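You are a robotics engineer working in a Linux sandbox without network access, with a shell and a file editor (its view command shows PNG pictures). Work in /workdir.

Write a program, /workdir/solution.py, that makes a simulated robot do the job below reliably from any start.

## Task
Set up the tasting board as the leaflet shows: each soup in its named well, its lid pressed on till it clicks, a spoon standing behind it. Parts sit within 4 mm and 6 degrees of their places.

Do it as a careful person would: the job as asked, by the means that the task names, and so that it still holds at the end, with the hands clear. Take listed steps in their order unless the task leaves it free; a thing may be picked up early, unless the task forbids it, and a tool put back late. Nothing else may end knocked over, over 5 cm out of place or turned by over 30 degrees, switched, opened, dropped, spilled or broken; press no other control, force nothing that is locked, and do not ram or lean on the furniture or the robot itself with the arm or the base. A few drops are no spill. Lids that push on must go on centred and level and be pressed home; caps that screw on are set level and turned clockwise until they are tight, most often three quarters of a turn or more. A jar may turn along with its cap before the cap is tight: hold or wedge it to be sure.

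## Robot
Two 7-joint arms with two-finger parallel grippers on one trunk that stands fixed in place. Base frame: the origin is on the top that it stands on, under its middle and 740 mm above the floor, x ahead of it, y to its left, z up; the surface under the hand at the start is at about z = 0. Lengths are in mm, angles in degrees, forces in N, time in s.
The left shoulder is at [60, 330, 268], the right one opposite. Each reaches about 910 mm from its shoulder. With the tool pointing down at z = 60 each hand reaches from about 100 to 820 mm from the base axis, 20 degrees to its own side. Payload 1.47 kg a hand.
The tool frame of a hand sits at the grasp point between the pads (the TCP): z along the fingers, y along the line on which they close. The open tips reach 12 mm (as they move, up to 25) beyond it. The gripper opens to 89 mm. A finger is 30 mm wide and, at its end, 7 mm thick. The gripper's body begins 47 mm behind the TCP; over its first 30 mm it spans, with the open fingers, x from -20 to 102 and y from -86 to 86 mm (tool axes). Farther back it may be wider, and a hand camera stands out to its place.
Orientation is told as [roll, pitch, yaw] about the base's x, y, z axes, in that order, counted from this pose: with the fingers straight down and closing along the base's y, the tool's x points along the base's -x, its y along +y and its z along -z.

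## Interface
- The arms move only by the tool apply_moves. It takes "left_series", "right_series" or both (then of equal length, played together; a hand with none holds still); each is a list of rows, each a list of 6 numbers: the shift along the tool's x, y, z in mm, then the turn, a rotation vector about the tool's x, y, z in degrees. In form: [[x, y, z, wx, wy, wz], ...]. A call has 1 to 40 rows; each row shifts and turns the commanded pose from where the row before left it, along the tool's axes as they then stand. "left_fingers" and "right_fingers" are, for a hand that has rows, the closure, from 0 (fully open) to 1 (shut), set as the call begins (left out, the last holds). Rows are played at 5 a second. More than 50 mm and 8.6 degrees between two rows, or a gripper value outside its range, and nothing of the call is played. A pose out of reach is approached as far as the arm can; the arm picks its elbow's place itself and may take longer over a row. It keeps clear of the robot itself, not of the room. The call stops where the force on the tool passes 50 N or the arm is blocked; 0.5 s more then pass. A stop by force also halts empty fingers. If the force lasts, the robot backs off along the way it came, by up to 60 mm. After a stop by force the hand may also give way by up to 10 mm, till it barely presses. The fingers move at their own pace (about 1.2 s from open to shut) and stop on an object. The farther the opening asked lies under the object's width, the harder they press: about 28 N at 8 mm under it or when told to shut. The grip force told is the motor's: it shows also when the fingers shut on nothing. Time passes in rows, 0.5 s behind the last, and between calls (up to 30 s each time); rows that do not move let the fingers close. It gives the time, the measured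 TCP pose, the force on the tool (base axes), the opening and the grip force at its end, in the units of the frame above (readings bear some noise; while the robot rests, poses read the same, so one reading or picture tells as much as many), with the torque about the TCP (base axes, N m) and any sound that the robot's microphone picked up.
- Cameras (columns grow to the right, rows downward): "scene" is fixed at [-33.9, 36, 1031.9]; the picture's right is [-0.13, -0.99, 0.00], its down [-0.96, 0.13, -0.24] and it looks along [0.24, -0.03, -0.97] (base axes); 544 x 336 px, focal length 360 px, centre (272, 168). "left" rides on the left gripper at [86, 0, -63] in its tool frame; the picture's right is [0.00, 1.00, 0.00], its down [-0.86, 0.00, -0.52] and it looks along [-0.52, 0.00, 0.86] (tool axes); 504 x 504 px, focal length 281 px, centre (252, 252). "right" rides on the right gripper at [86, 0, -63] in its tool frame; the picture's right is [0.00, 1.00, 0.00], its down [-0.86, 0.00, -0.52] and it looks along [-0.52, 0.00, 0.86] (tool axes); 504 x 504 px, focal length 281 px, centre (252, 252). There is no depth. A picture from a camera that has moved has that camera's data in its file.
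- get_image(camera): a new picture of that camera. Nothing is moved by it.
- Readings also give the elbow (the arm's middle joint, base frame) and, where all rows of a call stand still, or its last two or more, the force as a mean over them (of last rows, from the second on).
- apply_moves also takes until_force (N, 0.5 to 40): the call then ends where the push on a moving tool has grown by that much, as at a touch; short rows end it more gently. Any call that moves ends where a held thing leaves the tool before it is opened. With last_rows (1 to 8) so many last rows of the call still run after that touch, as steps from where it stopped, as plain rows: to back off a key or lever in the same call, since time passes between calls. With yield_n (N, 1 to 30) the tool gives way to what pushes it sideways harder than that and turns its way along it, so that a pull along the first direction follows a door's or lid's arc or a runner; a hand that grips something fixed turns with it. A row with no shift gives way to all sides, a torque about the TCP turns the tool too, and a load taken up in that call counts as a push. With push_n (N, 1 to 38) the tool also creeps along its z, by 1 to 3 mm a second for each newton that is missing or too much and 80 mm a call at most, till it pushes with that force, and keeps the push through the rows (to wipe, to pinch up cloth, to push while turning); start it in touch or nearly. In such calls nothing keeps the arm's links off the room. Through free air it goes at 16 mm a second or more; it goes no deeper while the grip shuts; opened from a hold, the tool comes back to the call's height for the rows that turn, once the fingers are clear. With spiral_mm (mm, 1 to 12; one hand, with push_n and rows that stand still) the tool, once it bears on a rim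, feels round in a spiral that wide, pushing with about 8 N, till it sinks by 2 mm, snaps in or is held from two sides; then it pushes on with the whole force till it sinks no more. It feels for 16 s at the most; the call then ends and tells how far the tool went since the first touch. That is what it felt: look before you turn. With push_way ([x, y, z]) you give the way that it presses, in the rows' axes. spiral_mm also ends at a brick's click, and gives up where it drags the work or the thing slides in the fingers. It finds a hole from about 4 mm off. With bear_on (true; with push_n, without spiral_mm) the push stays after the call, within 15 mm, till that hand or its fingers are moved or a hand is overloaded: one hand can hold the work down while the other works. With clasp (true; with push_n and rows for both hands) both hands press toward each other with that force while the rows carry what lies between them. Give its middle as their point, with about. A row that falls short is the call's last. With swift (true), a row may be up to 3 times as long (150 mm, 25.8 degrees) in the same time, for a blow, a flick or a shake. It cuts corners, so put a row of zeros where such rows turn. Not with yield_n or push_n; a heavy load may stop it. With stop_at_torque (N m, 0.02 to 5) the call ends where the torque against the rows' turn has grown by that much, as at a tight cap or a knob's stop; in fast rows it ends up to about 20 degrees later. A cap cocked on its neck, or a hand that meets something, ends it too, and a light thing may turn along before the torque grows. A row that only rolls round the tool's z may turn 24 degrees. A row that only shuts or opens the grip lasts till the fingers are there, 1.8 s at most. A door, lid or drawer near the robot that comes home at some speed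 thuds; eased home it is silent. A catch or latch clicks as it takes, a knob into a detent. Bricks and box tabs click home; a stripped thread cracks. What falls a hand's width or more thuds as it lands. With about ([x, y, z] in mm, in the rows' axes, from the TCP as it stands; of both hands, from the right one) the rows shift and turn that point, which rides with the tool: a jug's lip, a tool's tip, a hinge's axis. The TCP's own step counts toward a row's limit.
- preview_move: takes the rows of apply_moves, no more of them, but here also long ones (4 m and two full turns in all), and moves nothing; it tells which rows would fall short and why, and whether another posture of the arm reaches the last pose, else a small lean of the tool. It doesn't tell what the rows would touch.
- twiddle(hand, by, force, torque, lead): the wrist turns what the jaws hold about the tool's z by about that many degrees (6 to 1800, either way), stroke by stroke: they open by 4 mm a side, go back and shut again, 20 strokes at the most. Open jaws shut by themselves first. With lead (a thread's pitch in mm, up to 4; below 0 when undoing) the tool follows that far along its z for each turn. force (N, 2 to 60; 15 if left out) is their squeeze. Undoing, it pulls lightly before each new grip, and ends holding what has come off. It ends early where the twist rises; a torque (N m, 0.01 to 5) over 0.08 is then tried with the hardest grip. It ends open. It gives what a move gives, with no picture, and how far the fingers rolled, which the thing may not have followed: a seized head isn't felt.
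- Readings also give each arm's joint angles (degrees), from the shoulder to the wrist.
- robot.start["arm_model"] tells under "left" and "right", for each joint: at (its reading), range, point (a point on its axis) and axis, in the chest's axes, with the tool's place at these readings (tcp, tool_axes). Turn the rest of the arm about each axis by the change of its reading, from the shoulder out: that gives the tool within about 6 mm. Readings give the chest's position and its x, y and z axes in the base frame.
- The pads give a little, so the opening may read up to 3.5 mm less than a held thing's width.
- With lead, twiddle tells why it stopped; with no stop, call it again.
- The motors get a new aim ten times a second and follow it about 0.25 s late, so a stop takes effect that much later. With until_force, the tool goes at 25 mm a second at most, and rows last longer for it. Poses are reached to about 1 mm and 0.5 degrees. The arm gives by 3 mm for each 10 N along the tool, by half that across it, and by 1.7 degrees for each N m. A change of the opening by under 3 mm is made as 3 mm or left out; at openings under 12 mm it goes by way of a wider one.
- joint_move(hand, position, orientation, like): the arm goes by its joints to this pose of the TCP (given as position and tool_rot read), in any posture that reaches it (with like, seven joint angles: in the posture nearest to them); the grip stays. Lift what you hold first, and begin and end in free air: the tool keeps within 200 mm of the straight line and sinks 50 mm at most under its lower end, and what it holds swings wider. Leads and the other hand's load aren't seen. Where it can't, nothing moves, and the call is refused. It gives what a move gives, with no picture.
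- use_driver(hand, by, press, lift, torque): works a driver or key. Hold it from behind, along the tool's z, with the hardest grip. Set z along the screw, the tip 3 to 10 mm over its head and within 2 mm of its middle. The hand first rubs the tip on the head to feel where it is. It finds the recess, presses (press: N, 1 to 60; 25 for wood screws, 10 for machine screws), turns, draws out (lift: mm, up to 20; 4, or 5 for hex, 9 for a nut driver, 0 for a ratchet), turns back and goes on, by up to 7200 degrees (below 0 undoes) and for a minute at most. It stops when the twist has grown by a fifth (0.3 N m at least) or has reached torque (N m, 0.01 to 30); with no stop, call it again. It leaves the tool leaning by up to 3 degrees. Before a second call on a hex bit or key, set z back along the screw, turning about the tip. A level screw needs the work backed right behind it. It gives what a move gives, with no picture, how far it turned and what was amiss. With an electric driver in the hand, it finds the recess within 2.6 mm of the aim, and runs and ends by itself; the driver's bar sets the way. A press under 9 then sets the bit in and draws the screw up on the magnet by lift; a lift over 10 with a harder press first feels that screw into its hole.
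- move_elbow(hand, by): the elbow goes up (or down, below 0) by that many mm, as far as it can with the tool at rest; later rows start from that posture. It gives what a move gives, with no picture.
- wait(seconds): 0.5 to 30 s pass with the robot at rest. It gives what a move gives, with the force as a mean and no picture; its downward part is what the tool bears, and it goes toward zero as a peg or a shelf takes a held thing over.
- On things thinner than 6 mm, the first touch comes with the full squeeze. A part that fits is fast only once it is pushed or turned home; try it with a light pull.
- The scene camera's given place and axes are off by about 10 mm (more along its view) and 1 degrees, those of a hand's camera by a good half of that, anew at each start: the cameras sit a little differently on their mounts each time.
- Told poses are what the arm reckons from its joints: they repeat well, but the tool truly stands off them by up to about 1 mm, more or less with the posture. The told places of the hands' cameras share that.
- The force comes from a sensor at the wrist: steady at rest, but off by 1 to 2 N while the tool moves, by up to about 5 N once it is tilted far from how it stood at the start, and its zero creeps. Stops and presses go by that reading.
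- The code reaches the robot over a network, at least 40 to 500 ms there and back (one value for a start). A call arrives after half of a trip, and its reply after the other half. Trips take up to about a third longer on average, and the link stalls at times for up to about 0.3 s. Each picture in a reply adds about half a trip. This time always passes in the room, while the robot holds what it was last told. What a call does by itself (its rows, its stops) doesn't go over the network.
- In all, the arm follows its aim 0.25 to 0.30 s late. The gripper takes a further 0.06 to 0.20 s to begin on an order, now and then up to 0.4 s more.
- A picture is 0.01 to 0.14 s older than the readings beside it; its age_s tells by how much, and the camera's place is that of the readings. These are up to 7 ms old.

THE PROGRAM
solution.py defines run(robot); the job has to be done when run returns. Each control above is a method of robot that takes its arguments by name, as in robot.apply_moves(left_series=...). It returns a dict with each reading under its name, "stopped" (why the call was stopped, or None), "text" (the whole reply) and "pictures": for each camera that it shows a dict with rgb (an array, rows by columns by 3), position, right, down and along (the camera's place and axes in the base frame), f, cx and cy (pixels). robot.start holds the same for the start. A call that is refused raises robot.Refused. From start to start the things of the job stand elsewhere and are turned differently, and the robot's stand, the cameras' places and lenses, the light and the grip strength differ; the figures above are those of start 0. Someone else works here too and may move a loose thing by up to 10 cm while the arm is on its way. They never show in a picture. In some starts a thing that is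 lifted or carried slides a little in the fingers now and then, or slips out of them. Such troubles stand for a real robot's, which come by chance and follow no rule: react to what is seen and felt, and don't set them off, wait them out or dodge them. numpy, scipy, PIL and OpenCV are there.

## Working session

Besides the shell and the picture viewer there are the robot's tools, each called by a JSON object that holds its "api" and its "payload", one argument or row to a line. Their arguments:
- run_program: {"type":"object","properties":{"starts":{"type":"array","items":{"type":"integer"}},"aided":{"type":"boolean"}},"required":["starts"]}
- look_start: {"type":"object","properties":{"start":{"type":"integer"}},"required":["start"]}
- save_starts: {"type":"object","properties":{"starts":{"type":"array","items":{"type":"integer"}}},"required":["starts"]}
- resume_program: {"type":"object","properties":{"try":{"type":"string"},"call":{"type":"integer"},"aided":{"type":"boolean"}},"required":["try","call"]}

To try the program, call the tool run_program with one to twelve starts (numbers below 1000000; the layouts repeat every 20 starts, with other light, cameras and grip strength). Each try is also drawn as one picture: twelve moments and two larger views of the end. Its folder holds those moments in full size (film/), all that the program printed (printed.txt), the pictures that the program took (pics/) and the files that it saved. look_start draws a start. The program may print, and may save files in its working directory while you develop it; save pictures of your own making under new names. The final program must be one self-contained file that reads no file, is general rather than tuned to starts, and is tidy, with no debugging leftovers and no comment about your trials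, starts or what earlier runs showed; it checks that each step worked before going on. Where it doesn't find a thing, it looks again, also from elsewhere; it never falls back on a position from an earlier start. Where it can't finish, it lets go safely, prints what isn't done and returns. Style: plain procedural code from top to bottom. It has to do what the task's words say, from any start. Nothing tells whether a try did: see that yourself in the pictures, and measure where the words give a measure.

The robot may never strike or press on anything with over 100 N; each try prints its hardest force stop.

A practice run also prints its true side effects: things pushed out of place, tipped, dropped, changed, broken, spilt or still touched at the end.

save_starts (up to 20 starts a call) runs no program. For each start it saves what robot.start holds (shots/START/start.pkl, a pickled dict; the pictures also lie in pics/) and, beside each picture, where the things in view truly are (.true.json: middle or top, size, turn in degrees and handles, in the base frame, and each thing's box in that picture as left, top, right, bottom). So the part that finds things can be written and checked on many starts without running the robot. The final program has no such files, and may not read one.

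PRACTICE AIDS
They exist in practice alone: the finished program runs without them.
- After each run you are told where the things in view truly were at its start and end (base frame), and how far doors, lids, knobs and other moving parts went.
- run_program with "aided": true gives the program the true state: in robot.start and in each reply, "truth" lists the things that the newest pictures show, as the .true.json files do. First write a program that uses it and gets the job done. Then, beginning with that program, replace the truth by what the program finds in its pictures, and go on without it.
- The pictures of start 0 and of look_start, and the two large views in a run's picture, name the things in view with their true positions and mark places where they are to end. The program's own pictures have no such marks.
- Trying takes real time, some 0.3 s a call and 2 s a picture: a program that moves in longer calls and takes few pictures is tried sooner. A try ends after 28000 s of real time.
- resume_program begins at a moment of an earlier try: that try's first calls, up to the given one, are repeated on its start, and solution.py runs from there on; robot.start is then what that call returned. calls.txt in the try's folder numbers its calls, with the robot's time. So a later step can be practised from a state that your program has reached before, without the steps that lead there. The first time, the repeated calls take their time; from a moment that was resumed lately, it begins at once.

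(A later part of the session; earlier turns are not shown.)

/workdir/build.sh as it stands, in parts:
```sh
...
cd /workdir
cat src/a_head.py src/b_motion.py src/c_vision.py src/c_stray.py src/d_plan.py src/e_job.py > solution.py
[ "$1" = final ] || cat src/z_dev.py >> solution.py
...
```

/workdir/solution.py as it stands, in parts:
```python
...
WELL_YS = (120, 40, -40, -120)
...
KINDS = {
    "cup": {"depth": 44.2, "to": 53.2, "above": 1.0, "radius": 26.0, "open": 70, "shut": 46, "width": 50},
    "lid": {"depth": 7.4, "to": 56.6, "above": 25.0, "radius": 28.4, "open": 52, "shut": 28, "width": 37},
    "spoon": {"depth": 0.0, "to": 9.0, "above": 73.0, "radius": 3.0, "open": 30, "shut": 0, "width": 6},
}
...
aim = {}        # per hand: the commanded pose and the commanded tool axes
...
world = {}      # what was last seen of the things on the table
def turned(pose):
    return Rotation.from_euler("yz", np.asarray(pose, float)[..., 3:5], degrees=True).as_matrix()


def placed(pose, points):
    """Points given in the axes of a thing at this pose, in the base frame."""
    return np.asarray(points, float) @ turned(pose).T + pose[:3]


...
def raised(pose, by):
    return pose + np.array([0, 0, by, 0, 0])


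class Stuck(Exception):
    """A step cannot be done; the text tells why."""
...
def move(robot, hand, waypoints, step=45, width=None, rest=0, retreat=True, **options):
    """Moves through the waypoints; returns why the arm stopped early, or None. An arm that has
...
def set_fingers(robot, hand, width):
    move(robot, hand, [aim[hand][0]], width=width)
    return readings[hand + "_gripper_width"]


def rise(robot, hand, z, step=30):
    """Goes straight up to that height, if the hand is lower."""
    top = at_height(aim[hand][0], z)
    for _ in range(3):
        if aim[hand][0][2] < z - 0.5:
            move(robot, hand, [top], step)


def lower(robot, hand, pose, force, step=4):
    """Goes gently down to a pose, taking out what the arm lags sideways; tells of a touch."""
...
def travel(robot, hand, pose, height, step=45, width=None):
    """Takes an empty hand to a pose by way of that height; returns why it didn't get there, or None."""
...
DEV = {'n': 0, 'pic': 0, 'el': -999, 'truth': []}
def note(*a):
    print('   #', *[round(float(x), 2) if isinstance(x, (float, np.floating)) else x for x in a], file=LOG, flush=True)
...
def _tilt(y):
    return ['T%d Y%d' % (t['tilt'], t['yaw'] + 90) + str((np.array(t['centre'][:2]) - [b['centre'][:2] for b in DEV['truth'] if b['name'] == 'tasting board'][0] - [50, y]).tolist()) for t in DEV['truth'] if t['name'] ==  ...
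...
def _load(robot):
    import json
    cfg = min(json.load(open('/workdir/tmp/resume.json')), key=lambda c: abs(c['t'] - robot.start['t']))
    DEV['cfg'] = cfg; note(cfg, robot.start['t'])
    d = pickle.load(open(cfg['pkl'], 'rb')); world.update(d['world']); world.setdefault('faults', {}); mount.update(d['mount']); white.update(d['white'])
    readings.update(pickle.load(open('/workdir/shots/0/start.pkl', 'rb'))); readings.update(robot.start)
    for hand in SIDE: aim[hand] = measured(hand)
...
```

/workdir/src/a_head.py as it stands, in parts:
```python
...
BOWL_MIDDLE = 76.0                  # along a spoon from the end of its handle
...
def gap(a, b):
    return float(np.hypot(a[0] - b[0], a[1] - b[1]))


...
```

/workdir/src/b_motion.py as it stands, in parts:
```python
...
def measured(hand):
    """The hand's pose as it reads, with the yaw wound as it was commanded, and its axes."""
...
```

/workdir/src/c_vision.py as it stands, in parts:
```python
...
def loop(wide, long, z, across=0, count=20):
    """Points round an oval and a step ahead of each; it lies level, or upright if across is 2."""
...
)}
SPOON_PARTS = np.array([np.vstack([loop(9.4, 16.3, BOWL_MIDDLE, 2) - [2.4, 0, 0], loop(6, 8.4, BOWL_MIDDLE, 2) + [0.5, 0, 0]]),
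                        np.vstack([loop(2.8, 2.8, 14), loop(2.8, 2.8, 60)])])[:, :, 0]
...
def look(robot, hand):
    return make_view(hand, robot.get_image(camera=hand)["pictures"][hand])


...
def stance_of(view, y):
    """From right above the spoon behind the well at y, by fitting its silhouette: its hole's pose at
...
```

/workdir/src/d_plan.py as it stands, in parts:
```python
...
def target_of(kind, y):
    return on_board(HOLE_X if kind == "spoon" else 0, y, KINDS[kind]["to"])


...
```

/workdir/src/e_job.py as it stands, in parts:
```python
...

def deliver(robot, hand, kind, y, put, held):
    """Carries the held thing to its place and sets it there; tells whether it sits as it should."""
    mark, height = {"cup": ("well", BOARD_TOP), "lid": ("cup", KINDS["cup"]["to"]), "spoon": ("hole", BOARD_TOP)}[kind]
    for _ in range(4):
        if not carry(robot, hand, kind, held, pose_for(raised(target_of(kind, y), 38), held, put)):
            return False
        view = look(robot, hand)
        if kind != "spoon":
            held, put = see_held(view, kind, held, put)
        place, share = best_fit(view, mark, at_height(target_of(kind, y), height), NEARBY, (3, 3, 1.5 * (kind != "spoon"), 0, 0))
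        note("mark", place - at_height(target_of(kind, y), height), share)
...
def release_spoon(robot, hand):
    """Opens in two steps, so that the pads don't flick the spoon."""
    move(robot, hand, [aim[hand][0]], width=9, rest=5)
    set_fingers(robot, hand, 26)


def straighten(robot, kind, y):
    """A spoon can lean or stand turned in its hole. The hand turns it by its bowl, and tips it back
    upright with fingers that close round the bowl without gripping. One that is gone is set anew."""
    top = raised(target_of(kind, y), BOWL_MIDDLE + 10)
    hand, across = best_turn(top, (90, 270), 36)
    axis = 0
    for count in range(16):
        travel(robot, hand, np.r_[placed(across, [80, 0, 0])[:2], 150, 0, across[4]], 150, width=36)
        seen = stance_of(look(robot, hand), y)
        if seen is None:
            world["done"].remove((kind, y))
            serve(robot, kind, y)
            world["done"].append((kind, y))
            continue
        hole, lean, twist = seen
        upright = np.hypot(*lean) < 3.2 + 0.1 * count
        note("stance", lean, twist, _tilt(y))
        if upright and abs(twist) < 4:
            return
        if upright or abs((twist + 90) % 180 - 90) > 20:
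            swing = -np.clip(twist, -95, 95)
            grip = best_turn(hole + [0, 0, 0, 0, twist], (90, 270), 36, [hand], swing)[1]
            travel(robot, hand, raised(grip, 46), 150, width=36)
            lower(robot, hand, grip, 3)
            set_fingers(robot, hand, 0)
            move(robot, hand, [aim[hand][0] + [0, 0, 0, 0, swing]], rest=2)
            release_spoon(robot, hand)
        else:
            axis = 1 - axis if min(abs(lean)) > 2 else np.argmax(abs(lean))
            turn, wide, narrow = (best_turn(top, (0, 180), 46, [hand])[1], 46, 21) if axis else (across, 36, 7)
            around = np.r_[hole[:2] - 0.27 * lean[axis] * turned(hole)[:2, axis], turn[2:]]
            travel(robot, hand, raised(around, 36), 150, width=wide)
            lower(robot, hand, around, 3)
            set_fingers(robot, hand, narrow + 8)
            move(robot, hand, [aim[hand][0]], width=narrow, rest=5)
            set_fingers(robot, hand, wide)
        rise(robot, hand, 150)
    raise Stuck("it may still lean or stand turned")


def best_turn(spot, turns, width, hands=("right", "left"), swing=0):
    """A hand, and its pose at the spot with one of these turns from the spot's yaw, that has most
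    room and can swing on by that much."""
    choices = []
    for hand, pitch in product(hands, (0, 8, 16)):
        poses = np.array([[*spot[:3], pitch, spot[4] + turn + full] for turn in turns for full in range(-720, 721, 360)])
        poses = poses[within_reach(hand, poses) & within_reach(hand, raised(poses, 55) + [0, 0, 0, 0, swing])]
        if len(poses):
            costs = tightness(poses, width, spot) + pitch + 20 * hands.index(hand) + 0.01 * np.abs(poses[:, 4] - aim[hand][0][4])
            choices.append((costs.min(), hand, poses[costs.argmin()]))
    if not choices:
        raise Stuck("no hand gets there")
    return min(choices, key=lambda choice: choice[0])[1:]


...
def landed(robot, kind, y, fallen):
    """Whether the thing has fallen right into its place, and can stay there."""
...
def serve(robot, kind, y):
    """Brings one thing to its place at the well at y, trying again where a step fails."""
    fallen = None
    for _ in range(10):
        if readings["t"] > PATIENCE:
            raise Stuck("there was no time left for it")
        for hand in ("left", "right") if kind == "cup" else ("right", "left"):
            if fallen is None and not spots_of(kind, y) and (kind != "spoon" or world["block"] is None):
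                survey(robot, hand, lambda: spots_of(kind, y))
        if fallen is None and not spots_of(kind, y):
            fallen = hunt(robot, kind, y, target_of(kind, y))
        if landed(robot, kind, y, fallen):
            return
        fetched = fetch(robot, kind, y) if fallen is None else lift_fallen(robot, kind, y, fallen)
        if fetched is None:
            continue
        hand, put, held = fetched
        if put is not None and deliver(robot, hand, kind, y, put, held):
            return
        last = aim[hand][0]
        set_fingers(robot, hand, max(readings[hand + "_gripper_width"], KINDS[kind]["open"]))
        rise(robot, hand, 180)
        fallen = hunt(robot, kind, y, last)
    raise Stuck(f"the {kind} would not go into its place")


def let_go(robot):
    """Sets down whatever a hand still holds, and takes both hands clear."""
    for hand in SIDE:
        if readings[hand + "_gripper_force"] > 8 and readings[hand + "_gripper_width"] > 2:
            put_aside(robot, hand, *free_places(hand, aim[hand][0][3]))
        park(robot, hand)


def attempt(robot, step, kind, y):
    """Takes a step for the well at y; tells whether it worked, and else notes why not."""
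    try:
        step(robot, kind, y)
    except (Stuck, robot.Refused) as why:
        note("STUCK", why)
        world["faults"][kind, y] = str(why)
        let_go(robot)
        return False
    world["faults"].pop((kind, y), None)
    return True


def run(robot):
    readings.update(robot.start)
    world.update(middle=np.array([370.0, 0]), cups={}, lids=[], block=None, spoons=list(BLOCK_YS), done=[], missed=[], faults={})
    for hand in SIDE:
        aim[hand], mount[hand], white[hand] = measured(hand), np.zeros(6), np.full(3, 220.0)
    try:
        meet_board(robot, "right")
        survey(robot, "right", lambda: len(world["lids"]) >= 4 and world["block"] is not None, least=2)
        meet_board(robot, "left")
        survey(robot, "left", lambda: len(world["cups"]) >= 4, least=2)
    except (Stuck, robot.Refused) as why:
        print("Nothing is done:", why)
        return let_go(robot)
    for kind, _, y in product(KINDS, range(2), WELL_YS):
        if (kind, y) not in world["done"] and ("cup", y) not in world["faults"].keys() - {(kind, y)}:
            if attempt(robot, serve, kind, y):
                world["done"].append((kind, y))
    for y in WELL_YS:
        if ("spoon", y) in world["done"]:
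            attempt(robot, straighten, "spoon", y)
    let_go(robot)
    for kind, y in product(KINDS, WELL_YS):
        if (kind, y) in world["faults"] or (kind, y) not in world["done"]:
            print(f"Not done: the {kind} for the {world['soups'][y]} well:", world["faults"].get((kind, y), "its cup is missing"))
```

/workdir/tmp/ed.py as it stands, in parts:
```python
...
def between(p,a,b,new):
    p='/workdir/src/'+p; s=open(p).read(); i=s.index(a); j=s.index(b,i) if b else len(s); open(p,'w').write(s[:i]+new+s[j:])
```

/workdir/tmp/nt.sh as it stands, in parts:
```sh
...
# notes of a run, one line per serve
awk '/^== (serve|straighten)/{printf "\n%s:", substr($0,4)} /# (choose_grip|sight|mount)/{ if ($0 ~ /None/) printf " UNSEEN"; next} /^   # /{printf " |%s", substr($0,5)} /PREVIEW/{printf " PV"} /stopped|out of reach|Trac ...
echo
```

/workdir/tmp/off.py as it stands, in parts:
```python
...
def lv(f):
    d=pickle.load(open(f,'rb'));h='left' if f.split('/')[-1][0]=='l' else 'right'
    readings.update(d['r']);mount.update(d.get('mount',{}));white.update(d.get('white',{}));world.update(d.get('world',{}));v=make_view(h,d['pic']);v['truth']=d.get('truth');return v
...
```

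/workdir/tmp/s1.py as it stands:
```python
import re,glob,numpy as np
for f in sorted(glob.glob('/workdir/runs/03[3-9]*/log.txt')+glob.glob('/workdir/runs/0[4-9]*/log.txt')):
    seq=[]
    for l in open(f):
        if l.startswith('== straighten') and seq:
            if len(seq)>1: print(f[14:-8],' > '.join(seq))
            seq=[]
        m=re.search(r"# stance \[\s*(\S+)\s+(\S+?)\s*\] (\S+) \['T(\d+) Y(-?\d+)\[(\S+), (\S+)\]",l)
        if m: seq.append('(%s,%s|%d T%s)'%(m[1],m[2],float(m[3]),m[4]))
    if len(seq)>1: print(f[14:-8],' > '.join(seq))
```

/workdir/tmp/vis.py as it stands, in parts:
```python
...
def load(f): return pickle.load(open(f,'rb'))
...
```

{"api": "run_program", "payload": {
  "starts": [14,0,3,6,9,15,17],
  "aided": true
}}

```text
start 14: the program ran to its end; ended at 496 s after 330 calls; force stops 0; side effects: none; picture: runs/038_start14/film.png
truly, at the start (base frame, mm): split pea soup sample middle [565.0, 458.0, 23.0], turned -140.0 degrees; corn soup sample middle [394.0, 347.0, 23.0], turned 12.0 degrees; black bean soup sample middle [262.0, 375.0, 23.0], turned 169.0 degrees; tasting spoon middle [511.0, -173.0, 52.0], turned -99.0 degrees; tasting spoon middle [503.0, -216.0, 52.0], turned -99.0 degrees; tasting spoon middle [496.0, -260.0, 52.0], turned -99.0 degrees; tasting spoon middle [489.0, -303.0, 52.0], turned -99.0 degrees; dome lid middle [277.0, -111.0, 9.0], turned 59.0 degrees; dome lid middle [224.0, -232.0, 9.0], turned 102.0 degrees; dome lid middle [309.0, -19.0, 9.0], turned 91.0 degrees; dome lid middle [333.0, -218.0, 9.0], turned 118.0 degrees; tasting board middle [419.0, 92.0, 12.0], turned -90.0 degrees; leaflet middle [666.0, 64.0, 133.0], turned -94.0 degrees; napkin carton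 middle [733.0, 392.0, 58.0], turned -92.0 degrees; spoon block middle [500.0, -238.0, 11.0], turned -99.0 degrees; napkin carton middle [727.0, 452.0, 58.0], turned -88.0 degrees
truly, at the end (base frame, mm): tomato soup sample middle [419.0, 213.0, 32.0], turned -144.0 degrees; split pea soup sample middle [419.0, 133.0, 32.0], turned -139.0 degrees; corn soup sample middle [418.0, 53.0, 32.0], turned 11.0 degrees; black bean soup sample middle [419.0, -27.0, 32.0], turned 124.0 degrees; dome lid middle [419.0, 213.0, 57.0], turned 63.0 degrees; dome lid middle [419.0, -27.0, 57.0], turned 132.0 degrees; dome lid middle [418.0, 53.0, 57.0], turned 16.0 degrees; dome lid middle [419.0, 133.0, 57.0], turned 135.0 degrees; spoon block middle [500.0, -238.0, 11.0], turned -99.0 degrees
elbow 493 done 12 {}

start 0: the program ran to its end; ended at 652 s after 407 calls; force stops 0; side effects: none; picture: runs/038_start0/film.png
truly, at the start (base frame, mm): tomato soup sample middle [446.0, 288.0, 23.0], turned 51.0 degrees; split pea soup sample middle [230.0, 331.0, 23.0], turned 7.0 degrees; corn soup sample middle [131.0, 73.0, 23.0], turned -131.0 degrees; black bean soup sample middle [147.0, 239.0, 23.0], turned 91.0 degrees; tasting spoon middle [403.0, -268.0, 52.0], turned -96.0 degrees; tasting spoon middle [398.0, -312.0, 52.0], turned -96.0 degrees; tasting spoon middle [394.0, -356.0, 52.0], turned -96.0 degrees; tasting spoon middle [389.0, -399.0, 52.0], turned -96.0 degrees; dome lid middle [164.0, -241.0, 9.0], turned 83.0 degrees; dome lid middle [213.0, -355.0, 9.0], turned 88.0 degrees; dome lid middle [263.0, -228.0, 9.0], turned 61.0 degrees; dome lid middle [299.0, -376.0, 9.0], turned 91.0 degrees; leaflet middle [553.0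, 10.0, 133.0], turned -96.0 degrees; spoon block middle [396.0, -334.0, 11.0], turned -96.0 degrees; tasting board middle [319.0, -8.0, 12.0], turned -90.0 degrees; spoon carton middle [633.0, -308.0, 58.0], turned -88.0 degrees
truly, at the end (base frame, mm): tomato soup sample middle [319.0, 113.0, 32.0], turned -55.0 degrees; split pea soup sample middle [319.0, 33.0, 32.0], turned -38.0 degrees; corn soup sample middle [319.0, -47.0, 32.0], turned -176.0 degrees; black bean soup sample middle [318.0, -127.0, 32.0], turned 91.0 degrees; tasting spoon middle [368.0, 112.0, 55.0], turned -91.0 degrees; tasting spoon middle [369.0, 32.0, 55.0], turned -90.0 degrees; tasting spoon middle [369.0, -48.0, 55.0], turned -90.0 degrees; tasting spoon middle [368.0, -128.0, 55.0], turned -90.0 degrees; dome lid middle [318.0, -127.0, 57.0], turned 113.0 degrees; dome lid middle [319.0, -47.0, 57.0], turned 140.0 degrees; dome lid middle [319.0, 113.0, 57.0], turned 62.0 degrees; dome lid middle [319.0, 33.0, 57.0], turned 158.0 degrees; spoon block middle [396.0, -334.0, 11.0], turned -96.0 degrees; napkin carton middle [627.0, 412.0, 58.0], turned -92.0 degrees; spoon carton middle [627.0, -428.0, 58.0], turned -89.0 degrees; napkin carton middle [627.0, 352.0, 58.0], turned -88.0 degrees
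elbow 367 done 12 {}

start 3: the program ran to its end; ended at 485 s after 323 calls; force stops 0; side effects: none; picture: runs/038_start3/film.png
truly, at the start (base frame, mm): tomato soup sample middle [228.0, 227.0, 23.0], turned -166.0 degrees; split pea soup sample middle [287.0, 447.0, 23.0], turned 64.0 degrees; corn soup sample middle [116.0, 27.0, 23.0], turned -105.0 degrees; black bean soup sample middle [403.0, 298.0, 23.0], turned 107.0 degrees; tasting spoon middle [393.0, -218.0, 52.0], turned -84.0 degrees; tasting spoon middle [397.0, -262.0, 52.0], turned -84.0 degrees; tasting spoon middle [402.0, -305.0, 52.0], turned -84.0 degrees; tasting spoon middle [406.0, -349.0, 52.0], turned -84.0 degrees; dome lid middle [144.0, -143.0, 9.0], turned 76.0 degrees; dome lid middle [109.0, -225.0, 9.0], turned 81.0 degrees; dome lid middle [289.0, -231.0, 9.0], turned 83.0 degrees; dome lid middle [269.0, -349.0, 9.0], turned 65.0 degrees; spoon block middle [399.0, -283.0, 11.0], turned -84.0 degrees; spoon carton middle [633.0, -308.0, 58.0], turned -88.0 degrees; leaflet middle [582.0, -6.0, 133.0], turned -89.0 degrees; spoon carton middle [627.0, -368.0, 58.0], turned -91.0 degrees
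truly, at the end (base frame, mm): tomato soup sample middle [318.0, 112.0, 32.0], turned -169.0 degrees; split pea soup sample middle [318.0, 33.0, 32.0], turned 63.0 degrees; corn soup sample middle [318.0, -48.0, 32.0], turned -165.0 degrees; black bean soup sample middle [318.0, -127.0, 32.0], turned 108.0 degrees; tasting spoon middle [369.0, 33.0, 55.0], turned -91.0 degrees; tasting spoon middle [368.0, -48.0, 55.0], turned -91.0 degrees; tasting spoon middle [369.0, -130.0, 55.0], turned -91.0 degrees; tasting spoon middle [367.0, 113.0, 55.0], turned -91.0 degrees; dome lid middle [318.0, 33.0, 57.0], turned 80.0 degrees; dome lid middle [318.0, -127.0, 57.0], turned 95.0 degrees; dome lid middle [318.0, 112.0, 57.0], turned 83.0 degrees; dome lid middle [318.0, -48.0, 57.0], turned 176.0 degrees; spoon block middle [399.0, -283.0, 11.0], turned -84.0 degrees; napkin carton middle [627.0, 412.0, 58.0], turned -92.0 degrees; napkin carton middle [627.0, 352.0, 58.0], turned -88.0 degrees; spoon carton middle [627.0, -428.0, 58.0], turned -89.0 degrees
elbow 334 done 12 {}

start 6: the program ran to its end; ended at 679 s after 383 calls; force stops 0; side effects: none; picture: runs/038_start6/film.png
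truly, at the start (base frame, mm): tomato soup sample middle [446.0, 307.0, 23.0], turned -106.0 degrees; corn soup sample middle [310.0, 271.0, 23.0], turned 78.0 degrees; black bean soup sample middle [523.0, 197.0, 23.0], turned -88.0 degrees; tasting spoon middle [529.0, -161.0, 52.0], turned -91.0 degrees; tasting spoon middle [529.0, -205.0, 52.0], turned -91.0 degrees; tasting spoon middle [528.0, -249.0, 52.0], turned -91.0 degrees; tasting spoon middle [527.0, -293.0, 52.0], turned -91.0 degrees; dome lid middle [244.0, -130.0, 9.0], turned 73.0 degrees; dome lid middle [188.0, -242.0, 9.0], turned -94.0 degrees; dome lid middle [393.0, -125.0, 9.0], turned 69.0 degrees; dome lid middle [365.0, -217.0, 9.0], turned 65.0 degrees; spoon block middle [528.0, -227.0, 11.0], turned -91.0 degrees; tasting board middle [419.0, 92.0, 12.0], turned -90.0 degrees; leaflet middle [674.0, 87.0, 133.0], turned -93.0 degrees; spoon carton middle [733.0, -208.0, 58.0], turned -88.0 degrees; spoon carton middle [727.0, -268.0, 58.0], turned -92.0 degrees
truly, at the end (base frame, mm): tomato soup sample middle [418.0, 213.0, 32.0], turned -45.0 degrees; split pea soup sample middle [419.0, 133.0, 32.0], turned 127.0 degrees; corn soup sample middle [418.0, 53.0, 32.0], turned 79.0 degrees; black bean soup sample middle [419.0, -27.0, 32.0], turned -133.0 degrees; tasting spoon middle [468.0, 212.0, 55.0], turned -90.0 degrees; tasting spoon middle [469.0, 132.0, 55.0], turned -90.0 degrees; tasting spoon middle [468.0, 52.0, 55.0], turned -89.0 degrees; tasting spoon middle [466.0, -28.0, 55.0], turned -89.0 degrees; dome lid middle [418.0, 213.0, 57.0], turned 73.0 degrees; dome lid middle [419.0, -27.0, 57.0], turned -49.0 degrees; dome lid middle [418.0, 53.0, 57.0],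 turned 70.0 degrees; dome lid middle [419.0, 133.0, 57.0], turned 64.0 degrees; spoon block middle [528.0, -227.0, 11.0], turned -91.0 degrees
elbow 361 done 12 {}

start 9: the program ran to its end; ended at 510 s after 334 calls; force stops 0; side effects: none; picture: runs/038_start9/film.png
truly, at the start (base frame, mm): tomato soup sample middle [250.0, 74.0, 23.0], turned 83.0 degrees; split pea soup sample middle [501.0, 487.0, 23.0], turned 153.0 degrees; black bean soup sample middle [372.0, 348.0, 23.0], turned -134.0 degrees; tasting spoon middle [501.0, -119.0, 52.0], turned -100.0 degrees; tasting spoon middle [493.0, -163.0, 52.0], turned -100.0 degrees; tasting spoon middle [485.0, -206.0, 52.0], turned -100.0 degrees; tasting spoon middle [477.0, -249.0, 52.0], turned -100.0 degrees; dome lid middle [233.0, -72.0, 9.0], turned 118.0 degrees; dome lid middle [269.0, -194.0, 9.0], turned 92.0 degrees; dome lid middle [378.0, -144.0, 9.0], turned 97.0 degrees; dome lid middle [369.0, -272.0, 9.0], turned 75.0 degrees; spoon block middle [489.0, -184.0, 11.0], turned -100.0 degrees; tasting board middle [419.0, 92.0, 12.0], turned -90.0 degrees; leaflet middle [645.0, 105.0, 133.0], turned -91.0 degrees; spoon carton middle [733.0, -208.0, 58.0], turned -88.0 degrees; spoon carton middle [727.0, -268.0, 58.0], turned -91.0 degrees
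truly, at the end (base frame, mm): tomato soup sample middle [418.0, 213.0, 32.0], turned 98.0 degrees; split pea soup sample middle [418.0, 133.0, 32.0], turned 153.0 degrees; corn soup sample middle [419.0, 53.0, 32.0], turned -101.0 degrees; black bean soup sample middle [419.0, -27.0, 32.0], turned -135.0 degrees; tasting spoon middle [464.0, 212.0, 55.0], turned -91.0 degrees; tasting spoon middle [468.0, 132.0, 55.0], turned -90.0 degrees; tasting spoon middle [468.0, 52.0, 55.0], turned -90.0 degrees; tasting spoon middle [468.0, -28.0, 55.0], turned -90.0 degrees; dome lid middle [418.0, 213.0, 57.0], turned 118.0 degrees; dome lid middle [418.0, 133.0, 57.0], turned 90.0 degrees; dome lid middle [419.0, 53.0, 57.0], turned 97.0 degrees; dome lid middle [419.0, -27.0, 57.0], turned 30.0 degrees; spoon block middle [489.0, -184.0, 11.0], turned -100.0 degrees
elbow 363 done 12 {}

start 15: the program ran to its end; ended at 477 s after 324 calls; force stops 0; side effects: none; picture: runs/038_start15/film.png
truly, at the start (base frame, mm): tomato soup sample middle [207.0, 201.0, 23.0], turned 150.0 degrees; split pea soup sample middle [391.0, 155.0, 23.0], turned 166.0 degrees; corn soup sample middle [382.0, 270.0, 23.0], turned -105.0 degrees; black bean soup sample middle [176.0, -48.0, 23.0], turned 65.0 degrees; tasting spoon middle [459.0, -330.0, 52.0], turned -93.0 degrees; tasting spoon middle [457.0, -374.0, 52.0], turned -93.0 degrees; tasting spoon middle [455.0, -418.0, 52.0], turned -93.0 degrees; tasting spoon middle [453.0, -462.0, 52.0], turned -93.0 degrees; dome lid middle [184.0, -271.0, 9.0], turned 69.0 degrees; dome lid middle [270.0, -270.0, 9.0], turned 94.0 degrees; dome lid middle [353.0, -302.0, 9.0], turned 92.0 degrees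; dome lid middle [315.0, -429.0, 9.0], turned 111.0 degrees; spoon block middle [456.0, -396.0, 11.0], turned -93.0 degrees; leaflet middle [619.0, -55.0, 133.0], turned -94.0 degrees; spoon carton middle [677.0, -478.0, 58.0], turned -89.0 degrees; spoon carton middle [677.0, -418.0, 58.0], turned -91.0 degrees
truly, at the end (base frame, mm): tomato soup sample middle [368.0, 63.0, 32.0], turned 151.0 degrees; split pea soup sample middle [368.0, -17.0, 32.0], turned 166.0 degrees; corn soup sample middle [368.0, -97.0, 32.0], turned -104.0 degrees; black bean soup sample middle [369.0, -177.0, 32.0], turned 64.0 degrees; tasting spoon middle [418.0, 62.0, 55.0], turned -90.0 degrees; tasting spoon middle [418.0, -98.0, 55.0], turned -90.0 degrees; dome lid middle [369.0, -177.0, 57.0], turned 114.0 degrees; dome lid middle [368.0, -97.0, 57.0], turned 170.0 degrees; dome lid middle [368.0, -17.0, 57.0], turned 79.0 degrees; dome lid middle [368.0, 63.0, 57.0], turned 111.0 degrees; spoon block middle [456.0, -396.0, 11.0], turned -93.0 degrees; napkin carton middle [677.0, 362.0, 58.0], turned -92.0 degrees; spoon carton middle [677.0, -478.0, 58.0], turned -89.0 degrees; napkin carton middle [677.0, 302.0, 58.0], turned -88.0 degrees; spoon carton middle [677.0, -418.0, 58.0], turned -91.0 degrees; napkin carton middle [683.0, 422.0, 58.0], turned -88.0 degrees
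elbow 397 done 12 {}

start 17: the program ran to its end; ended at 481 s after 347 calls; force stops 0; side effects: none; picture: runs/038_start17/film.png
truly, at the start (base frame, mm): tomato soup sample middle [238.0, -45.0, 23.0], turned 85.0 degrees; split pea soup sample middle [411.0, 242.0, 23.0], turned 90.0 degrees; corn soup sample middle [178.0, 95.0, 23.0], turned 55.0 degrees; black bean soup sample middle [130.0, 224.0, 23.0], turned -91.0 degrees; tasting spoon middle [439.0, -267.0, 52.0], turned -86.0 degrees; tasting spoon middle [443.0, -311.0, 52.0], turned -86.0 degrees; tasting spoon middle [446.0, -355.0, 52.0], turned -86.0 degrees; tasting spoon middle [450.0, -399.0, 52.0], turned -86.0 degrees; dome lid middle [191.0, -242.0, 9.0], turned 89.0 degrees; dome lid middle [204.0, -349.0, 9.0], turned 126.0 degrees; dome lid middle [254.0, -142.0, 9.0], turned 101.0 degrees; dome lid middle [348.0, -302.0, 9.0], turned 87.0 degrees; leaflet middle [598.0, -11.0, 133.0], turned -90.0 degrees; tasting board middle [369.0, -8.0, 12.0], turned -90.0 degrees; spoon block middle [445.0, -333.0, 11.0], turned -86.0 degrees; napkin carton middle [683.0, 292.0, 58.0], turned -92.0 degrees
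truly, at the end (base frame, mm): tomato soup sample middle [368.0, 113.0, 32.0], turned 86.0 degrees; split pea soup sample middle [368.0, 33.0, 32.0], turned 92.0 degrees; corn soup sample middle [369.0, -47.0, 32.0], turned 56.0 degrees; black bean soup sample middle [369.0, -127.0, 32.0], turned -92.0 degrees; dome lid middle [369.0, -47.0, 57.0], turned 118.0 degrees; dome lid middle [369.0, -127.0, 57.0], turned -178.0 degrees; dome lid middle [368.0, 113.0, 57.0], turned 25.0 degrees; dome lid middle [368.0, 33.0, 57.0], turned 41.0 degrees; spoon block middle [445.0, -333.0, 11.0], turned -85.0 degrees; napkin carton middle [677.0, 412.0, 58.0], turned -92.0 degrees; spoon carton middle [677.0, -428.0, 58.0], turned -89.0 degrees; spoon carton middle [677.0, -368.0, 58.0], turned -91.0 degrees; napkin carton middle [677.0, 352.0, 58.0], turned -88.0 degrees; napkin carton middle [683.0, 472.0, 58.0], turned -88.0 degrees; spoon carton middle [683.0, -488.0, 58.0], turned -91.0 degrees; spoon carton middle [683.0, -308.0, 58.0], turned -88.0 degrees
elbow 383 done 12 {}
```

```bash
cd /workdir && for s in 14 0 3 6 9 15 17; do echo "-- $s"; grep -E "^== (hunt|lift|put_aside|straighten)|# stance|STUCK|BOARD|passed its|leant" runs/038_start$s/log.txt | sed 's/np.float64//g; s/array//g; s/  */ /g; s/== straighten spoon/\n  S/; s/ # stance//' | cut -c1-330 | tr '\n' ' ' | sed 's/  S/\n  S/g' | cut -c1-700; echo; done
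```

```text
-- 14
 
  S 120  [ 0.8 -0. ] -0.06 ['T0 Y0[-1.0, 0.0]']  
  S 40  [4.4 0. ] 0.18 ['T4 Y0[2.0, 0.0]']  [-1. -5.4] -0.1 ['T7 Y0[-2.0, -5.0]']  [-2.9 0.6] -0.26 ['T4 Y-1[-4.0, 0.0]']  
  S -40  [ 0.4 -0.5] 0.22 ['T0 Y0[-1.0, -1.0]']  
  S -120  [ 0.2 -0.5] -0.08 ['T0 Y0[-1.0, -1.0]'] 

-- 0
== hunt lid 40  
  S 120  [2.1 5.8] -3.86 ['T7 Y0[0.0, 4.0]']  [ 5.7 -0.2] -1.15 ['T5 Y-1[2.0, -1.0]']  [ 0.1 -1.2] -0.72 ['T0 Y-1[-2.0, -1.0]']  
  S 40  [ 0.8 -0.7] -0.47 ['T0 Y0[-1.0, -1.0]']  
  S -40  [ 0.6 -1.1] -0.86 ['T0 Y0[-1.0, -1.0]']  
  S -120  [ 1. -1.] -0.43 ['T0 Y0[-2.0, -1.0]'] 

-- 3
 
  S 120  [ 1.3 -6.3] 1.13 ['T7 Y-1[-1.0, -4.0]']  [0.2 0.7] 1.43 ['T0 Y-1[-2.0, 1.0]']  
  S 40  [0.8 0.3] -0.41 ['T0 Y-1[0.0, 1.0]']  
  S -40  [0.8 0.2] -0.09 ['T0 Y-1[-1.0, 0.0]']  
  S -120  [ 1.6 -2.1] -0.68 ['T2 Y-1[0.0, -2.0]'] 

-- 6
 
  S 120  [ 0.8 -0.7] -0.93 ['T0 Y0[-1.0, 0.0]']  
  S 40  [ 0.9 -0.8] 0.01 ['T0 Y0[0.0, 0.0]']  
  S -40  [2.3 6. ] -0.91 ['T7 Y0[0.0, 5.0]']  [7.2 1. ] 1.58 ['T7 Y2[4.0, 1.0]']  [-0.3 5.8] 1.81 ['T7 Y3[-2.0, 5.0]']  [7.1 1.5] 3.97 ['T7 Y4[4.0, 1.0]']  [-0.7 5.9] 4.61 ['T7 Y5[-2.0, 5.0]']  [5.7 1.1] 6.3 ['T5 Y7[3.0, 1.0]']  [1. 5.5] 0.64 ['T7 Y1[-1.0, 5.0]']  [ 0.6 -0.7] 1.36 ['T0 Y1[-1.0, 0.0]']  
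  S -120  [-1.6 6.4] -0.43 ['T7 Y0[-3.0, 5.0]']  [-2.1 -0.6] 1.25 ['T3 Y1[-3.0, 0.0]'] 

-- 9
 
  S 120  [-5.1 1.1] -0.33 ['T7 Y0[-5.0, 0.0]']  [1.3 5.5] -5.25 ['T7 Y-1[0.0, 4.0]']  [ 0.6 -0.6] -1.1 ['T0 Y-1[0.0, -1.0]']  
  S 40  [ 0.6 -0.5] -0.43 ['T0 Y0[-1.0, -1.0]']  
  S -40  [ 0.4 -0.5] 0.64 ['T0 Y0[-1.0, -1.0]']  
  S -120  [ 6.9 -0.3] -0.74 ['T7 Y0[4.0, -1.0]']  [ 0.4 -0.8] -0.04 ['T0 Y0[-1.0, -1.0]'] 

-- 15
 
  S 120  [ 0.6 -0.8] -0.19 ['T0 Y0[-1.0, 0.0]']  
  S 40  [ 0.3 -0.4] 0.54 ['T0 Y0[-1.0, 0.0]']  
  S -40  [1.4 3.5] 0.53 ['T4 Y0[-1.0, 3.0]']  [ 0.6 -0.3] -0.26 ['T0 Y0[-1.0, 0.0]']  
  S -120  [ 0.9 -0.4] -0.66 ['T0 Y0[-1.0, 0.0]'] 

-- 17
 
  S 120  [0.7 0. ] -1.1 ['T0 Y-1[0.0, 0.0]']  
  S 40  [ 0.2 -0.3] 0.01 ['T0 Y-1[-2.0, 0.0]']  
  S -40  [2. 6.4] -1.98 ['T7 Y-2[0.0, 5.0]']  [2.3 6.5] -1.93 ['T7 Y-2[0.0, 5.0]']  [2.3 6.4] -4.04 ['T7 Y-2[0.0, 5.0]']  [ 6.8 -1.2] -2.69 ['T7 Y-4[4.0, -1.0]']  [ 0.1 -0.1] -3.27 ['T0 Y-4[-2.0, 0.0]']  
  S -120  [ 0.8 -0.1] -0.36 ['T0 Y-1[-1.0, 0.0]'] 
```

```bash
cd /workdir/tmp && cat > s8.py <<'E'
from off import *
import off
D=[]
for run in sorted(glob.glob('/workdir/runs/03[0-9]_*')+glob.glob('/workdir/runs/029_*')):
    if run.endswith('030_start7'): continue
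    for f in sorted(glob.glob(run+'/*.pkl')):
        d=pickle.load(open(f,'rb'))
        if not d.get('tag') or d['tag'][0]!='straighten' or not d['truth'] or len(d['tag'])<2: continue
        v=lv(f);y=d['tag'][-1];tg=target_of('spoon',y)
        T=[t for t in v['truth'] if t['name']=='tasting spoon' and gap(t['centre'],tg)<20];B=[t for t in v['truth'] if t['name']=='tasting board']
        if not T or not B or abs(gap(measured(v['hand'])[0],tg)-80)>8: continue
        D.append((f,y,T[0]['tilt'],T[0]['yaw']+90,np.array(T[0]['centre'][:2])-B[0]['centre'][:2]-[50,y]))
print(len(D))
import sys
for sh in map(float,sys.argv[1:]):
    off.SPOON_PARTS=np.array([np.vstack([loop(9.4,16.3,BOWL_MIDDLE,2)-[2.4-sh,0,0],loop(6,8.4,BOWL_MIDDLE,2)+[.5+sh,0,0]]),np.vstack([loop(2.8,2.8,14),loop(2.8,2.8,60)])])[:,:,0]
    R=[]
    for f,y,tilt,yaw,o in D:
        s=stance_of(lv(f),y)
        if s is None: print('none',f);continue
        R.append((tilt,yaw,*o,*s[1],s[2]))
    R=np.array(R);Z=R[(R[:,0]==0)&(abs(R[:,1])<20)];e=(R[:,6]-R[:,1]+180)%360-180
    print('shift',sh,'T0',len(Z),'mean',Z[:,4:6].mean(0),'sd',Z[:,4:6].std(0),'max',np.hypot(*Z[:,4:6].T).max(),'twist err',np.percentile(abs(e),[50,90,98,100]))
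    for t in range(1,11):
        Q=R[R[:,0]==t]
        if len(Q): print('   T',t,len(Q),np.percentile(np.hypot(*Q[:,4:6].T),[0,50,100]))
E
timeout 570 python3 s8.py 0 0.9
```

```text
217
shift 0.0 T0 81 mean [ 0.61 -0.39] sd [0.3  0.47] max 1.5738147216739329 twist err [  0.58   1.48   2.52 170.85]
   T 1 6 [0.55 1.42 1.7 ]
   T 2 15 [0.59 2.   3.47]
   T 3 18 [2.16 3.28 3.78]
   T 4 10 [2.95 3.84 5.05]
   T 5 12 [3.77 4.56 5.86]
   T 6 4 [5.26 5.46 6.35]
   T 7 56 [4.55 6.24 7.35]
   T 8 4 [7.34 7.76 8.14]
   T 9 4 [7.45 8.09 9.1 ]
   T 10 4 [8.59 9.64 9.72]
shift 0.9 T0 81 mean [-0.16 -0.45] sd [0.29 0.46] max 1.4067363749225121 twist err [0.53 1.39 2.32 5.32]
   T 1 6 [1.02 1.23 1.75]
   T 2 15 [1.25 2.05 3.13]
   T 3 18 [2.39 2.99 3.8 ]
   T 4 10 [3.49 3.84 4.42]
   T 5 12 [3.43 4.71 5.59]
   T 6 4 [5.   5.37 5.8 ]
   T 7 56 [4.52 6.27 7.35]
   T 8 4 [7.32 7.54 7.76]
   T 9 4 [7.75 8.25 8.73]
   T 10 4 [8.96 9.37 9.5 ]
```

```bash
cd /workdir && python3 - <<'E'
import sys
sys.path.insert(0,'tmp'); from ed import *
sub('c_vision.py','- [2.4, 0, 0], loop(6, 8.4, BOWL_MIDDLE, 2) + [0.5, 0, 0]]','- [1.6, 0, 0], loop(6, 8.4, BOWL_MIDDLE, 2) + [1.3, 0, 0]]')
between('e_job.py','def straighten(','def best_turn(','''def straighten(robot, kind, y):
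    """A spoon can lean or stand turned in its hole. The hand turns it by its bowl, and tips it back
    upright with fingers that close round the bowl without gripping. One that is gone is set anew.
    Tells whether the spoon had to be touched."""
    top = raised(target_of(kind, y), BOWL_MIDDLE + 10)
    hand, across = best_turn(top, (90, 270), 36)
    for count in range(16):
        travel(robot, hand, np.r_[placed(across, [80, 0, 0])[:2], 150, 0, across[4]], 150, width=36)
        seen = stance_of(look(robot, hand), y)
        if seen is None:
            world["done"].remove((kind, y))
            serve(robot, kind, y)
            world["done"].append((kind, y))
            continue
        hole, lean, twist = seen
        upright = np.hypot(*lean) < 2.9 + 0.1 * count
        note("stance", lean, twist, _tilt(y))
        if upright and abs(twist) < 4:
            return count > 0
        if upright or abs((twist + 90) % 180 - 90) > 20:
            swing = -np.clip(twist, -95, 95)
            grip = best_turn(hole + [0, 0, 0, 0, twist], (90, 270), 36, [hand], swing)[1]
            travel(robot, hand, raised(grip, 46), 150, width=36)
            lower(robot, hand, grip, 3)
            set_fingers(robot, hand, 0)
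            move(robot, hand, [aim[hand][0] + [0, 0, 0, 0, swing]], rest=2)
            release_spoon(robot, hand)
        else:
            way = np.degrees(np.arctan2(lean[1], lean[0]))
            width = np.hypot(*turned([0, 0, 0, 0, way - twist])[:2, 0] * [5, 19]) + 2
            around = np.r_[placed(hole, [*-0.27 * lean, 0])[:2], best_turn(top, (way + 90, way + 270), width + 26, [hand])[1][2:]]
            travel(robot, hand, raised(around, 36), 150, width=width + 26)
            lower(robot, hand, around, 3)
            set_fingers(robot, hand, width + 8)
            move(robot, hand, [aim[hand][0]], width=width, rest=5)
            set_fingers(robot, hand, width + 26)
        rise(robot, hand, 150)
    raise Stuck("it may still lean or stand turned")


''')
between('e_job.py','def attempt(','def run(','''def attempt(robot, step, kind, y):
    """Takes a step for the well at y and gives what it tells; where it fails, notes why."""
    world["faults"].pop((kind, y), None)
    try:
        return step(robot, kind, y)
    except (Stuck, robot.Refused) as why:
        note("STUCK", why)
        world["faults"][kind, y] = str(why)
        let_go(robot)
        return False


''')
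sub('e_job.py','''        if landed(robot, kind, y, fallen):
            return
''','''        if landed(robot, kind, y, fallen):
            return True
''')
sub('e_job.py','''deliver(robot, hand, kind, y, put, held):
            return
''','''deliver(robot, hand, kind, y, put, held):
            return True
''')
sub('e_job.py','''    for y in WELL_YS:
        if ("spoon", y) in world["done"]:
            attempt(robot, straighten, "spoon", y)
''','''    for _ in range(5):
        touched = [attempt(robot, straighten, "spoon", y) for y in WELL_YS if ("spoon", y) in world["done"]]
        if not any(touched):
            break
''')
E
cat > tmp/x5.py <<'E'


def _exp(robot):
    _load(robot); DEV['n'] = -1500
    world['done'] = list(product(KINDS, WELL_YS))
    rng = np.random.default_rng(DEV['cfg'].get('seed', 1))
    for y in list(WELL_YS) * 7:
        top = raised(target_of('spoon', y), BOWL_MIDDLE + 10)
        way = rng.uniform(0, 360)
        hand, around = best_turn(top, (way + 90, way + 270), 50, ['right'])
        travel(robot, hand, raised(around, 36), 150, width=50)
        lower(robot, hand, around, 3)
        half = np.hypot(*turned([0, 0, 0, 0, way])[:2, 0] * [5, 19]) / 2
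        move(robot, hand, [around + np.r_[turned([0, 0, 0, 0, way])[:2, 0] * (25 - half + rng.uniform(6, 10)), 0, 0, 0], around], 4)
        rise(robot, hand, 150)
        note('STRAIGHT', y, attempt(robot, straighten, 'spoon', y))
_run = _exp
E
./build.sh && cat tmp/x5.py >> solution.py && python3 tmp/res.py runs/038_start15 "== straighten spoon 120" "kind='spoon',seed=1"
```

```text
1523 solution.py
038_start15 305 {'pkl': '/workdir/runs/038_start15/r307.pkl', 't': 448.1, 'kind': 'spoon', 'seed': 1}
```

{"api": "resume_program", "payload": {
  "try": "038_start15",
  "call": 305,
  "aided": true
}}

```text
start 15: the program ran to its end; ended at 1774 s after 789 calls; force stops 0; side effects: none; picture: runs/039_start15/film.png
truly, at the start (base frame, mm): tomato soup sample middle [207.0, 201.0, 23.0], turned 150.0 degrees; split pea soup sample middle [391.0, 155.0, 23.0], turned 166.0 degrees; corn soup sample middle [382.0, 270.0, 23.0], turned -105.0 degrees; black bean soup sample middle [176.0, -48.0, 23.0], turned 65.0 degrees; tasting spoon middle [459.0, -330.0, 52.0], turned -93.0 degrees; tasting spoon middle [457.0, -374.0, 52.0], turned -93.0 degrees; tasting spoon middle [455.0, -418.0, 52.0], turned -93.0 degrees; tasting spoon middle [453.0, -462.0, 52.0], turned -93.0 degrees; dome lid middle [184.0, -271.0, 9.0], turned 69.0 degrees; dome lid middle [270.0, -270.0, 9.0], turned 94.0 degrees; dome lid middle [353.0, -302.0, 9.0], turned 92.0 degrees; dome lid middle [315.0, -429.0, 9.0], turned 111.0 degrees; spoon block middle [456.0, -396.0, 11.0], turned -93.0 degrees; leaflet middle [619.0, -55.0, 133.0], turned -94.0 degrees; spoon carton middle [677.0, -478.0, 58.0], turned -89.0 degrees; spoon carton middle [677.0,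 -418.0, 58.0], turned -91.0 degrees
truly, at the end (base frame, mm): tomato soup sample middle [368.0, 63.0, 32.0], turned 151.0 degrees; split pea soup sample middle [368.0, -17.0, 32.0], turned 166.0 degrees; corn soup sample middle [368.0, -97.0, 32.0], turned -104.0 degrees; black bean soup sample middle [369.0, -177.0, 32.0], turned 64.0 degrees; tasting spoon middle [418.0, -98.0, 55.0], turned -92.0 degrees; tasting spoon middle [419.0, -177.0, 55.0], turned -87.0 degrees; dome lid middle [369.0, -177.0, 57.0], turned 114.0 degrees; dome lid middle [368.0, -97.0, 57.0], turned 170.0 degrees; dome lid middle [368.0, -17.0, 57.0], turned 79.0 degrees; dome lid middle [368.0, 63.0, 57.0], turned 111.0 degrees; spoon block middle [456.0, -396.0, 11.0], turned -93.0 degrees; tasting board middle [369.0, -58.0, 12.0], turned -90.0 degrees; leaflet middle [619.0, -55.0, 133.0], turned -94.0 degrees; spoon carton middle [683.0, -358.0, 58.0], turned -88.0 degrees; spoon carton middle [677.0, -418.0, 58.0], turned -91.0 degrees; spoon carton middle [677.0, -478.0, 58.0], turned -89.0 degrees
elbow 335 done 12 {}
```

```bash
cd /workdir && python3 tmp/s1.py | grep "^039" | cut -c12-; grep -c STRAIGHT runs/039*/log.txt; tail -3 runs/039*/log.txt | cut -c1-300
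```

```text
 (-6.3,-1.3|1 T7) > (0.,-0.7|4 T0) > (-6.4,-1.1|1 T7) > (-0.,-0.4|4 T0) > (-6.2,1.3|0 T7) > (-0.,-0.9|-4 T0) > (-0.2,-1.8|0 T1)
 (6.1,6.3|2 T10) > (6.3,-0.3|3 T7) > (-1.5,6.|1 T7) > (-0.2,-0.7|2 T0)
 (1.5,6.6|0 T7) > (-0.7,-0.6|0 T1)
 (5.8,-6.3|-5 T9) > (-0.5,0.2|-4 T0) > (-0.6,0.2|0 T0)
 (-6.1,-1.4|0 T7) > (-6.5,-0.6|5 T7) > (0.1,-0.7|5 T0) > (-1.7,-2.1|0 T3)
 (1.7,-6.2|2 T7) > (0.3,-1.2|3 T1)
 (-1.8,6.|0 T7) > (6.8,2.1|0 T7) > (-0.2,-0.9|0 T0)
 (-1.1,3.5|-3 T4) > (-0.4,-0.2|-4 T0) > (0.6,0.1|0 T0)
 (3.2,6.4|9 T8) > (-3.5,6.5|12 T8) > (0.,-0.5|11 T0) > (-0.,-1.3|-1 T1)
 (6.5,6.5|5 T10) > (-0.4,-0.4|5 T0) > (0.2,-0.6|0 T0)
 (1.2,-5.7|0 T6) > (1.4,-6.3|-1 T7) > (-0.1,-1.2|0 T1)
 (-6.5,-0.6|0 T7) > (-0.1,-0.6|2 T0)
 (6.8,-2.6|-13 T7) > (-0.5,-0.5|-14 T0) > (0.1,-0.5|0 T0)
 (-6.4,-1.3|0 T7) > (0.,-0.6|4 T0) > (0.2,-0.7|0 T0)
 (6.6,5.3|5 T9) > (1.5,-1.|8 T2) > (0.,-0.8|0 T0)
 (-6.6,-2.|2 T7) > (1.,1.4|6 T1) > (-1.7,4.2|0 T5) > (-0.4,-0.6|-1 T0)
 (-5.,-2.7|1 T6) > (1.2,0.9|2 T1)
 (-6.3,-2.4|0 T7) > (0.1,-0.2|5 T0) > (1.6,2.2|0 T3)
 (5.2,6.7|9 T9) > (-0.3,-0.9|8 T0) > (-0.6,-0.5|0 T0)
 (-4.3,6.5|-5 T8) > (-1.3,-2.7|-6 T3) > (-0.3,-2.8|0 T3)
 (-6.2,-4.4|5 T8) > (-6.2,-6.|14 T10) > (0.1,0.1|23 T0) > (-0.2,-0.4|0 T0)
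 (-6.4,-4.2|0 T8) > (3.1,-6.5|9 T8) > (-0.5,1.4|8 T1) > (0.3,1.9|0 T2)
 (6.4,-5.|-3 T9) > (-0.5,-0.|-3 T0)
 (-6.3,-3.2|0 T7) > (-6.7,2.7|4 T7) > (0.5,-3.2|0 T3) > (0.6,3.2|0 T3) > (-6.3,-3.8|0 T8) > (-6.3,-6.1|6 T10) > (-6.1,-6.1|7 T10) > (-1.,1.2|9 T1) > (0.6,-0.2|0 T0)
 (6.4,3.7|2 T8) > (-0.3,-0.5|3 T0)
 (-1.,-5.9|1 T7) > (-0.8,1.6|1 T2)
 (6.4,6.1|0 T9) > (6.7,-0.7|-1 T7) > (-0.4,-0.6|-2 T0)
 (1.5,2.8|0 T3) > (0.4,-0.1|2 T0)
28
   # stance [ 0.4 -0.1] 2.55 ['T0 Y3[0.0, 1.0]']
   # STRAIGHT -120 True
   # mount {'left': array([ 0.9,  5.7, -2.4, -0.3,  0.3, -0.1]), 'right': array([-1.9,  3.5, -2.1,  0.1,  0.1,  0.7])} elbow-by 335.31 {'middle': array([367.6, -56.2]), 'cups': {}, 'lids': [], 'block': array([ 455.7, -394.6,   22. ,    0. ,   -2.6]), 'spoons': [], 'done': [('cup', 120), ('cup', 40),
```

```bash
cd /workdir && python3 - <<'E'
import sys
sys.path.insert(0,'tmp'); from ed import *
sub('e_job.py','if upright and abs(twist) < 4:','if upright and abs(twist) < 3.5:')
E
cat build.sh; ./build.sh; rm -rf src_v5; cp -r src src_v5
cat > tmp/chk.sh <<'E'
#!/bin/sh
# chk.sh runprefix : recoveries and final spoon stances
for d in /workdir/runs/$1*; do
  echo "-- $(basename $d): $(grep -E '^== (hunt|lift_fallen|put_aside)|STUCK|BOARD|passed its|leant|-> None' $d/log.txt | sed 's/.*passed its.*/FORCE/; s/.*leant on something, up to \([0-9]*\).*/LEANT\1/; s/== //; s/ *# sight \([a-z]*\).*/unseen-\1/; s/ *# BOARD.*/BOARD/' | cut -c1-70 | uniq -c | sed 's/^ *1 //; s/^ *//' | tr '\n' ';' | cut -c1-600)"
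  echo "     stances $(grep -c '# stance' $d/log.txt): $(grep '# stance' $d/log.txt | tail -4 | sed "s/.*\['//; s/'\]//" | tr '\n' ' ')"
done
E
```

```text
#!/bin/sh
cd /workdir
cat src/a_head.py src/b_motion.py src/c_vision.py src/c_stray.py src/d_plan.py src/e_job.py > solution.py
[ "$1" = final ] || cat src/z_dev.py >> solution.py
python3 -m py_compile solution.py && wc -l solution.py
1523 solution.py
```

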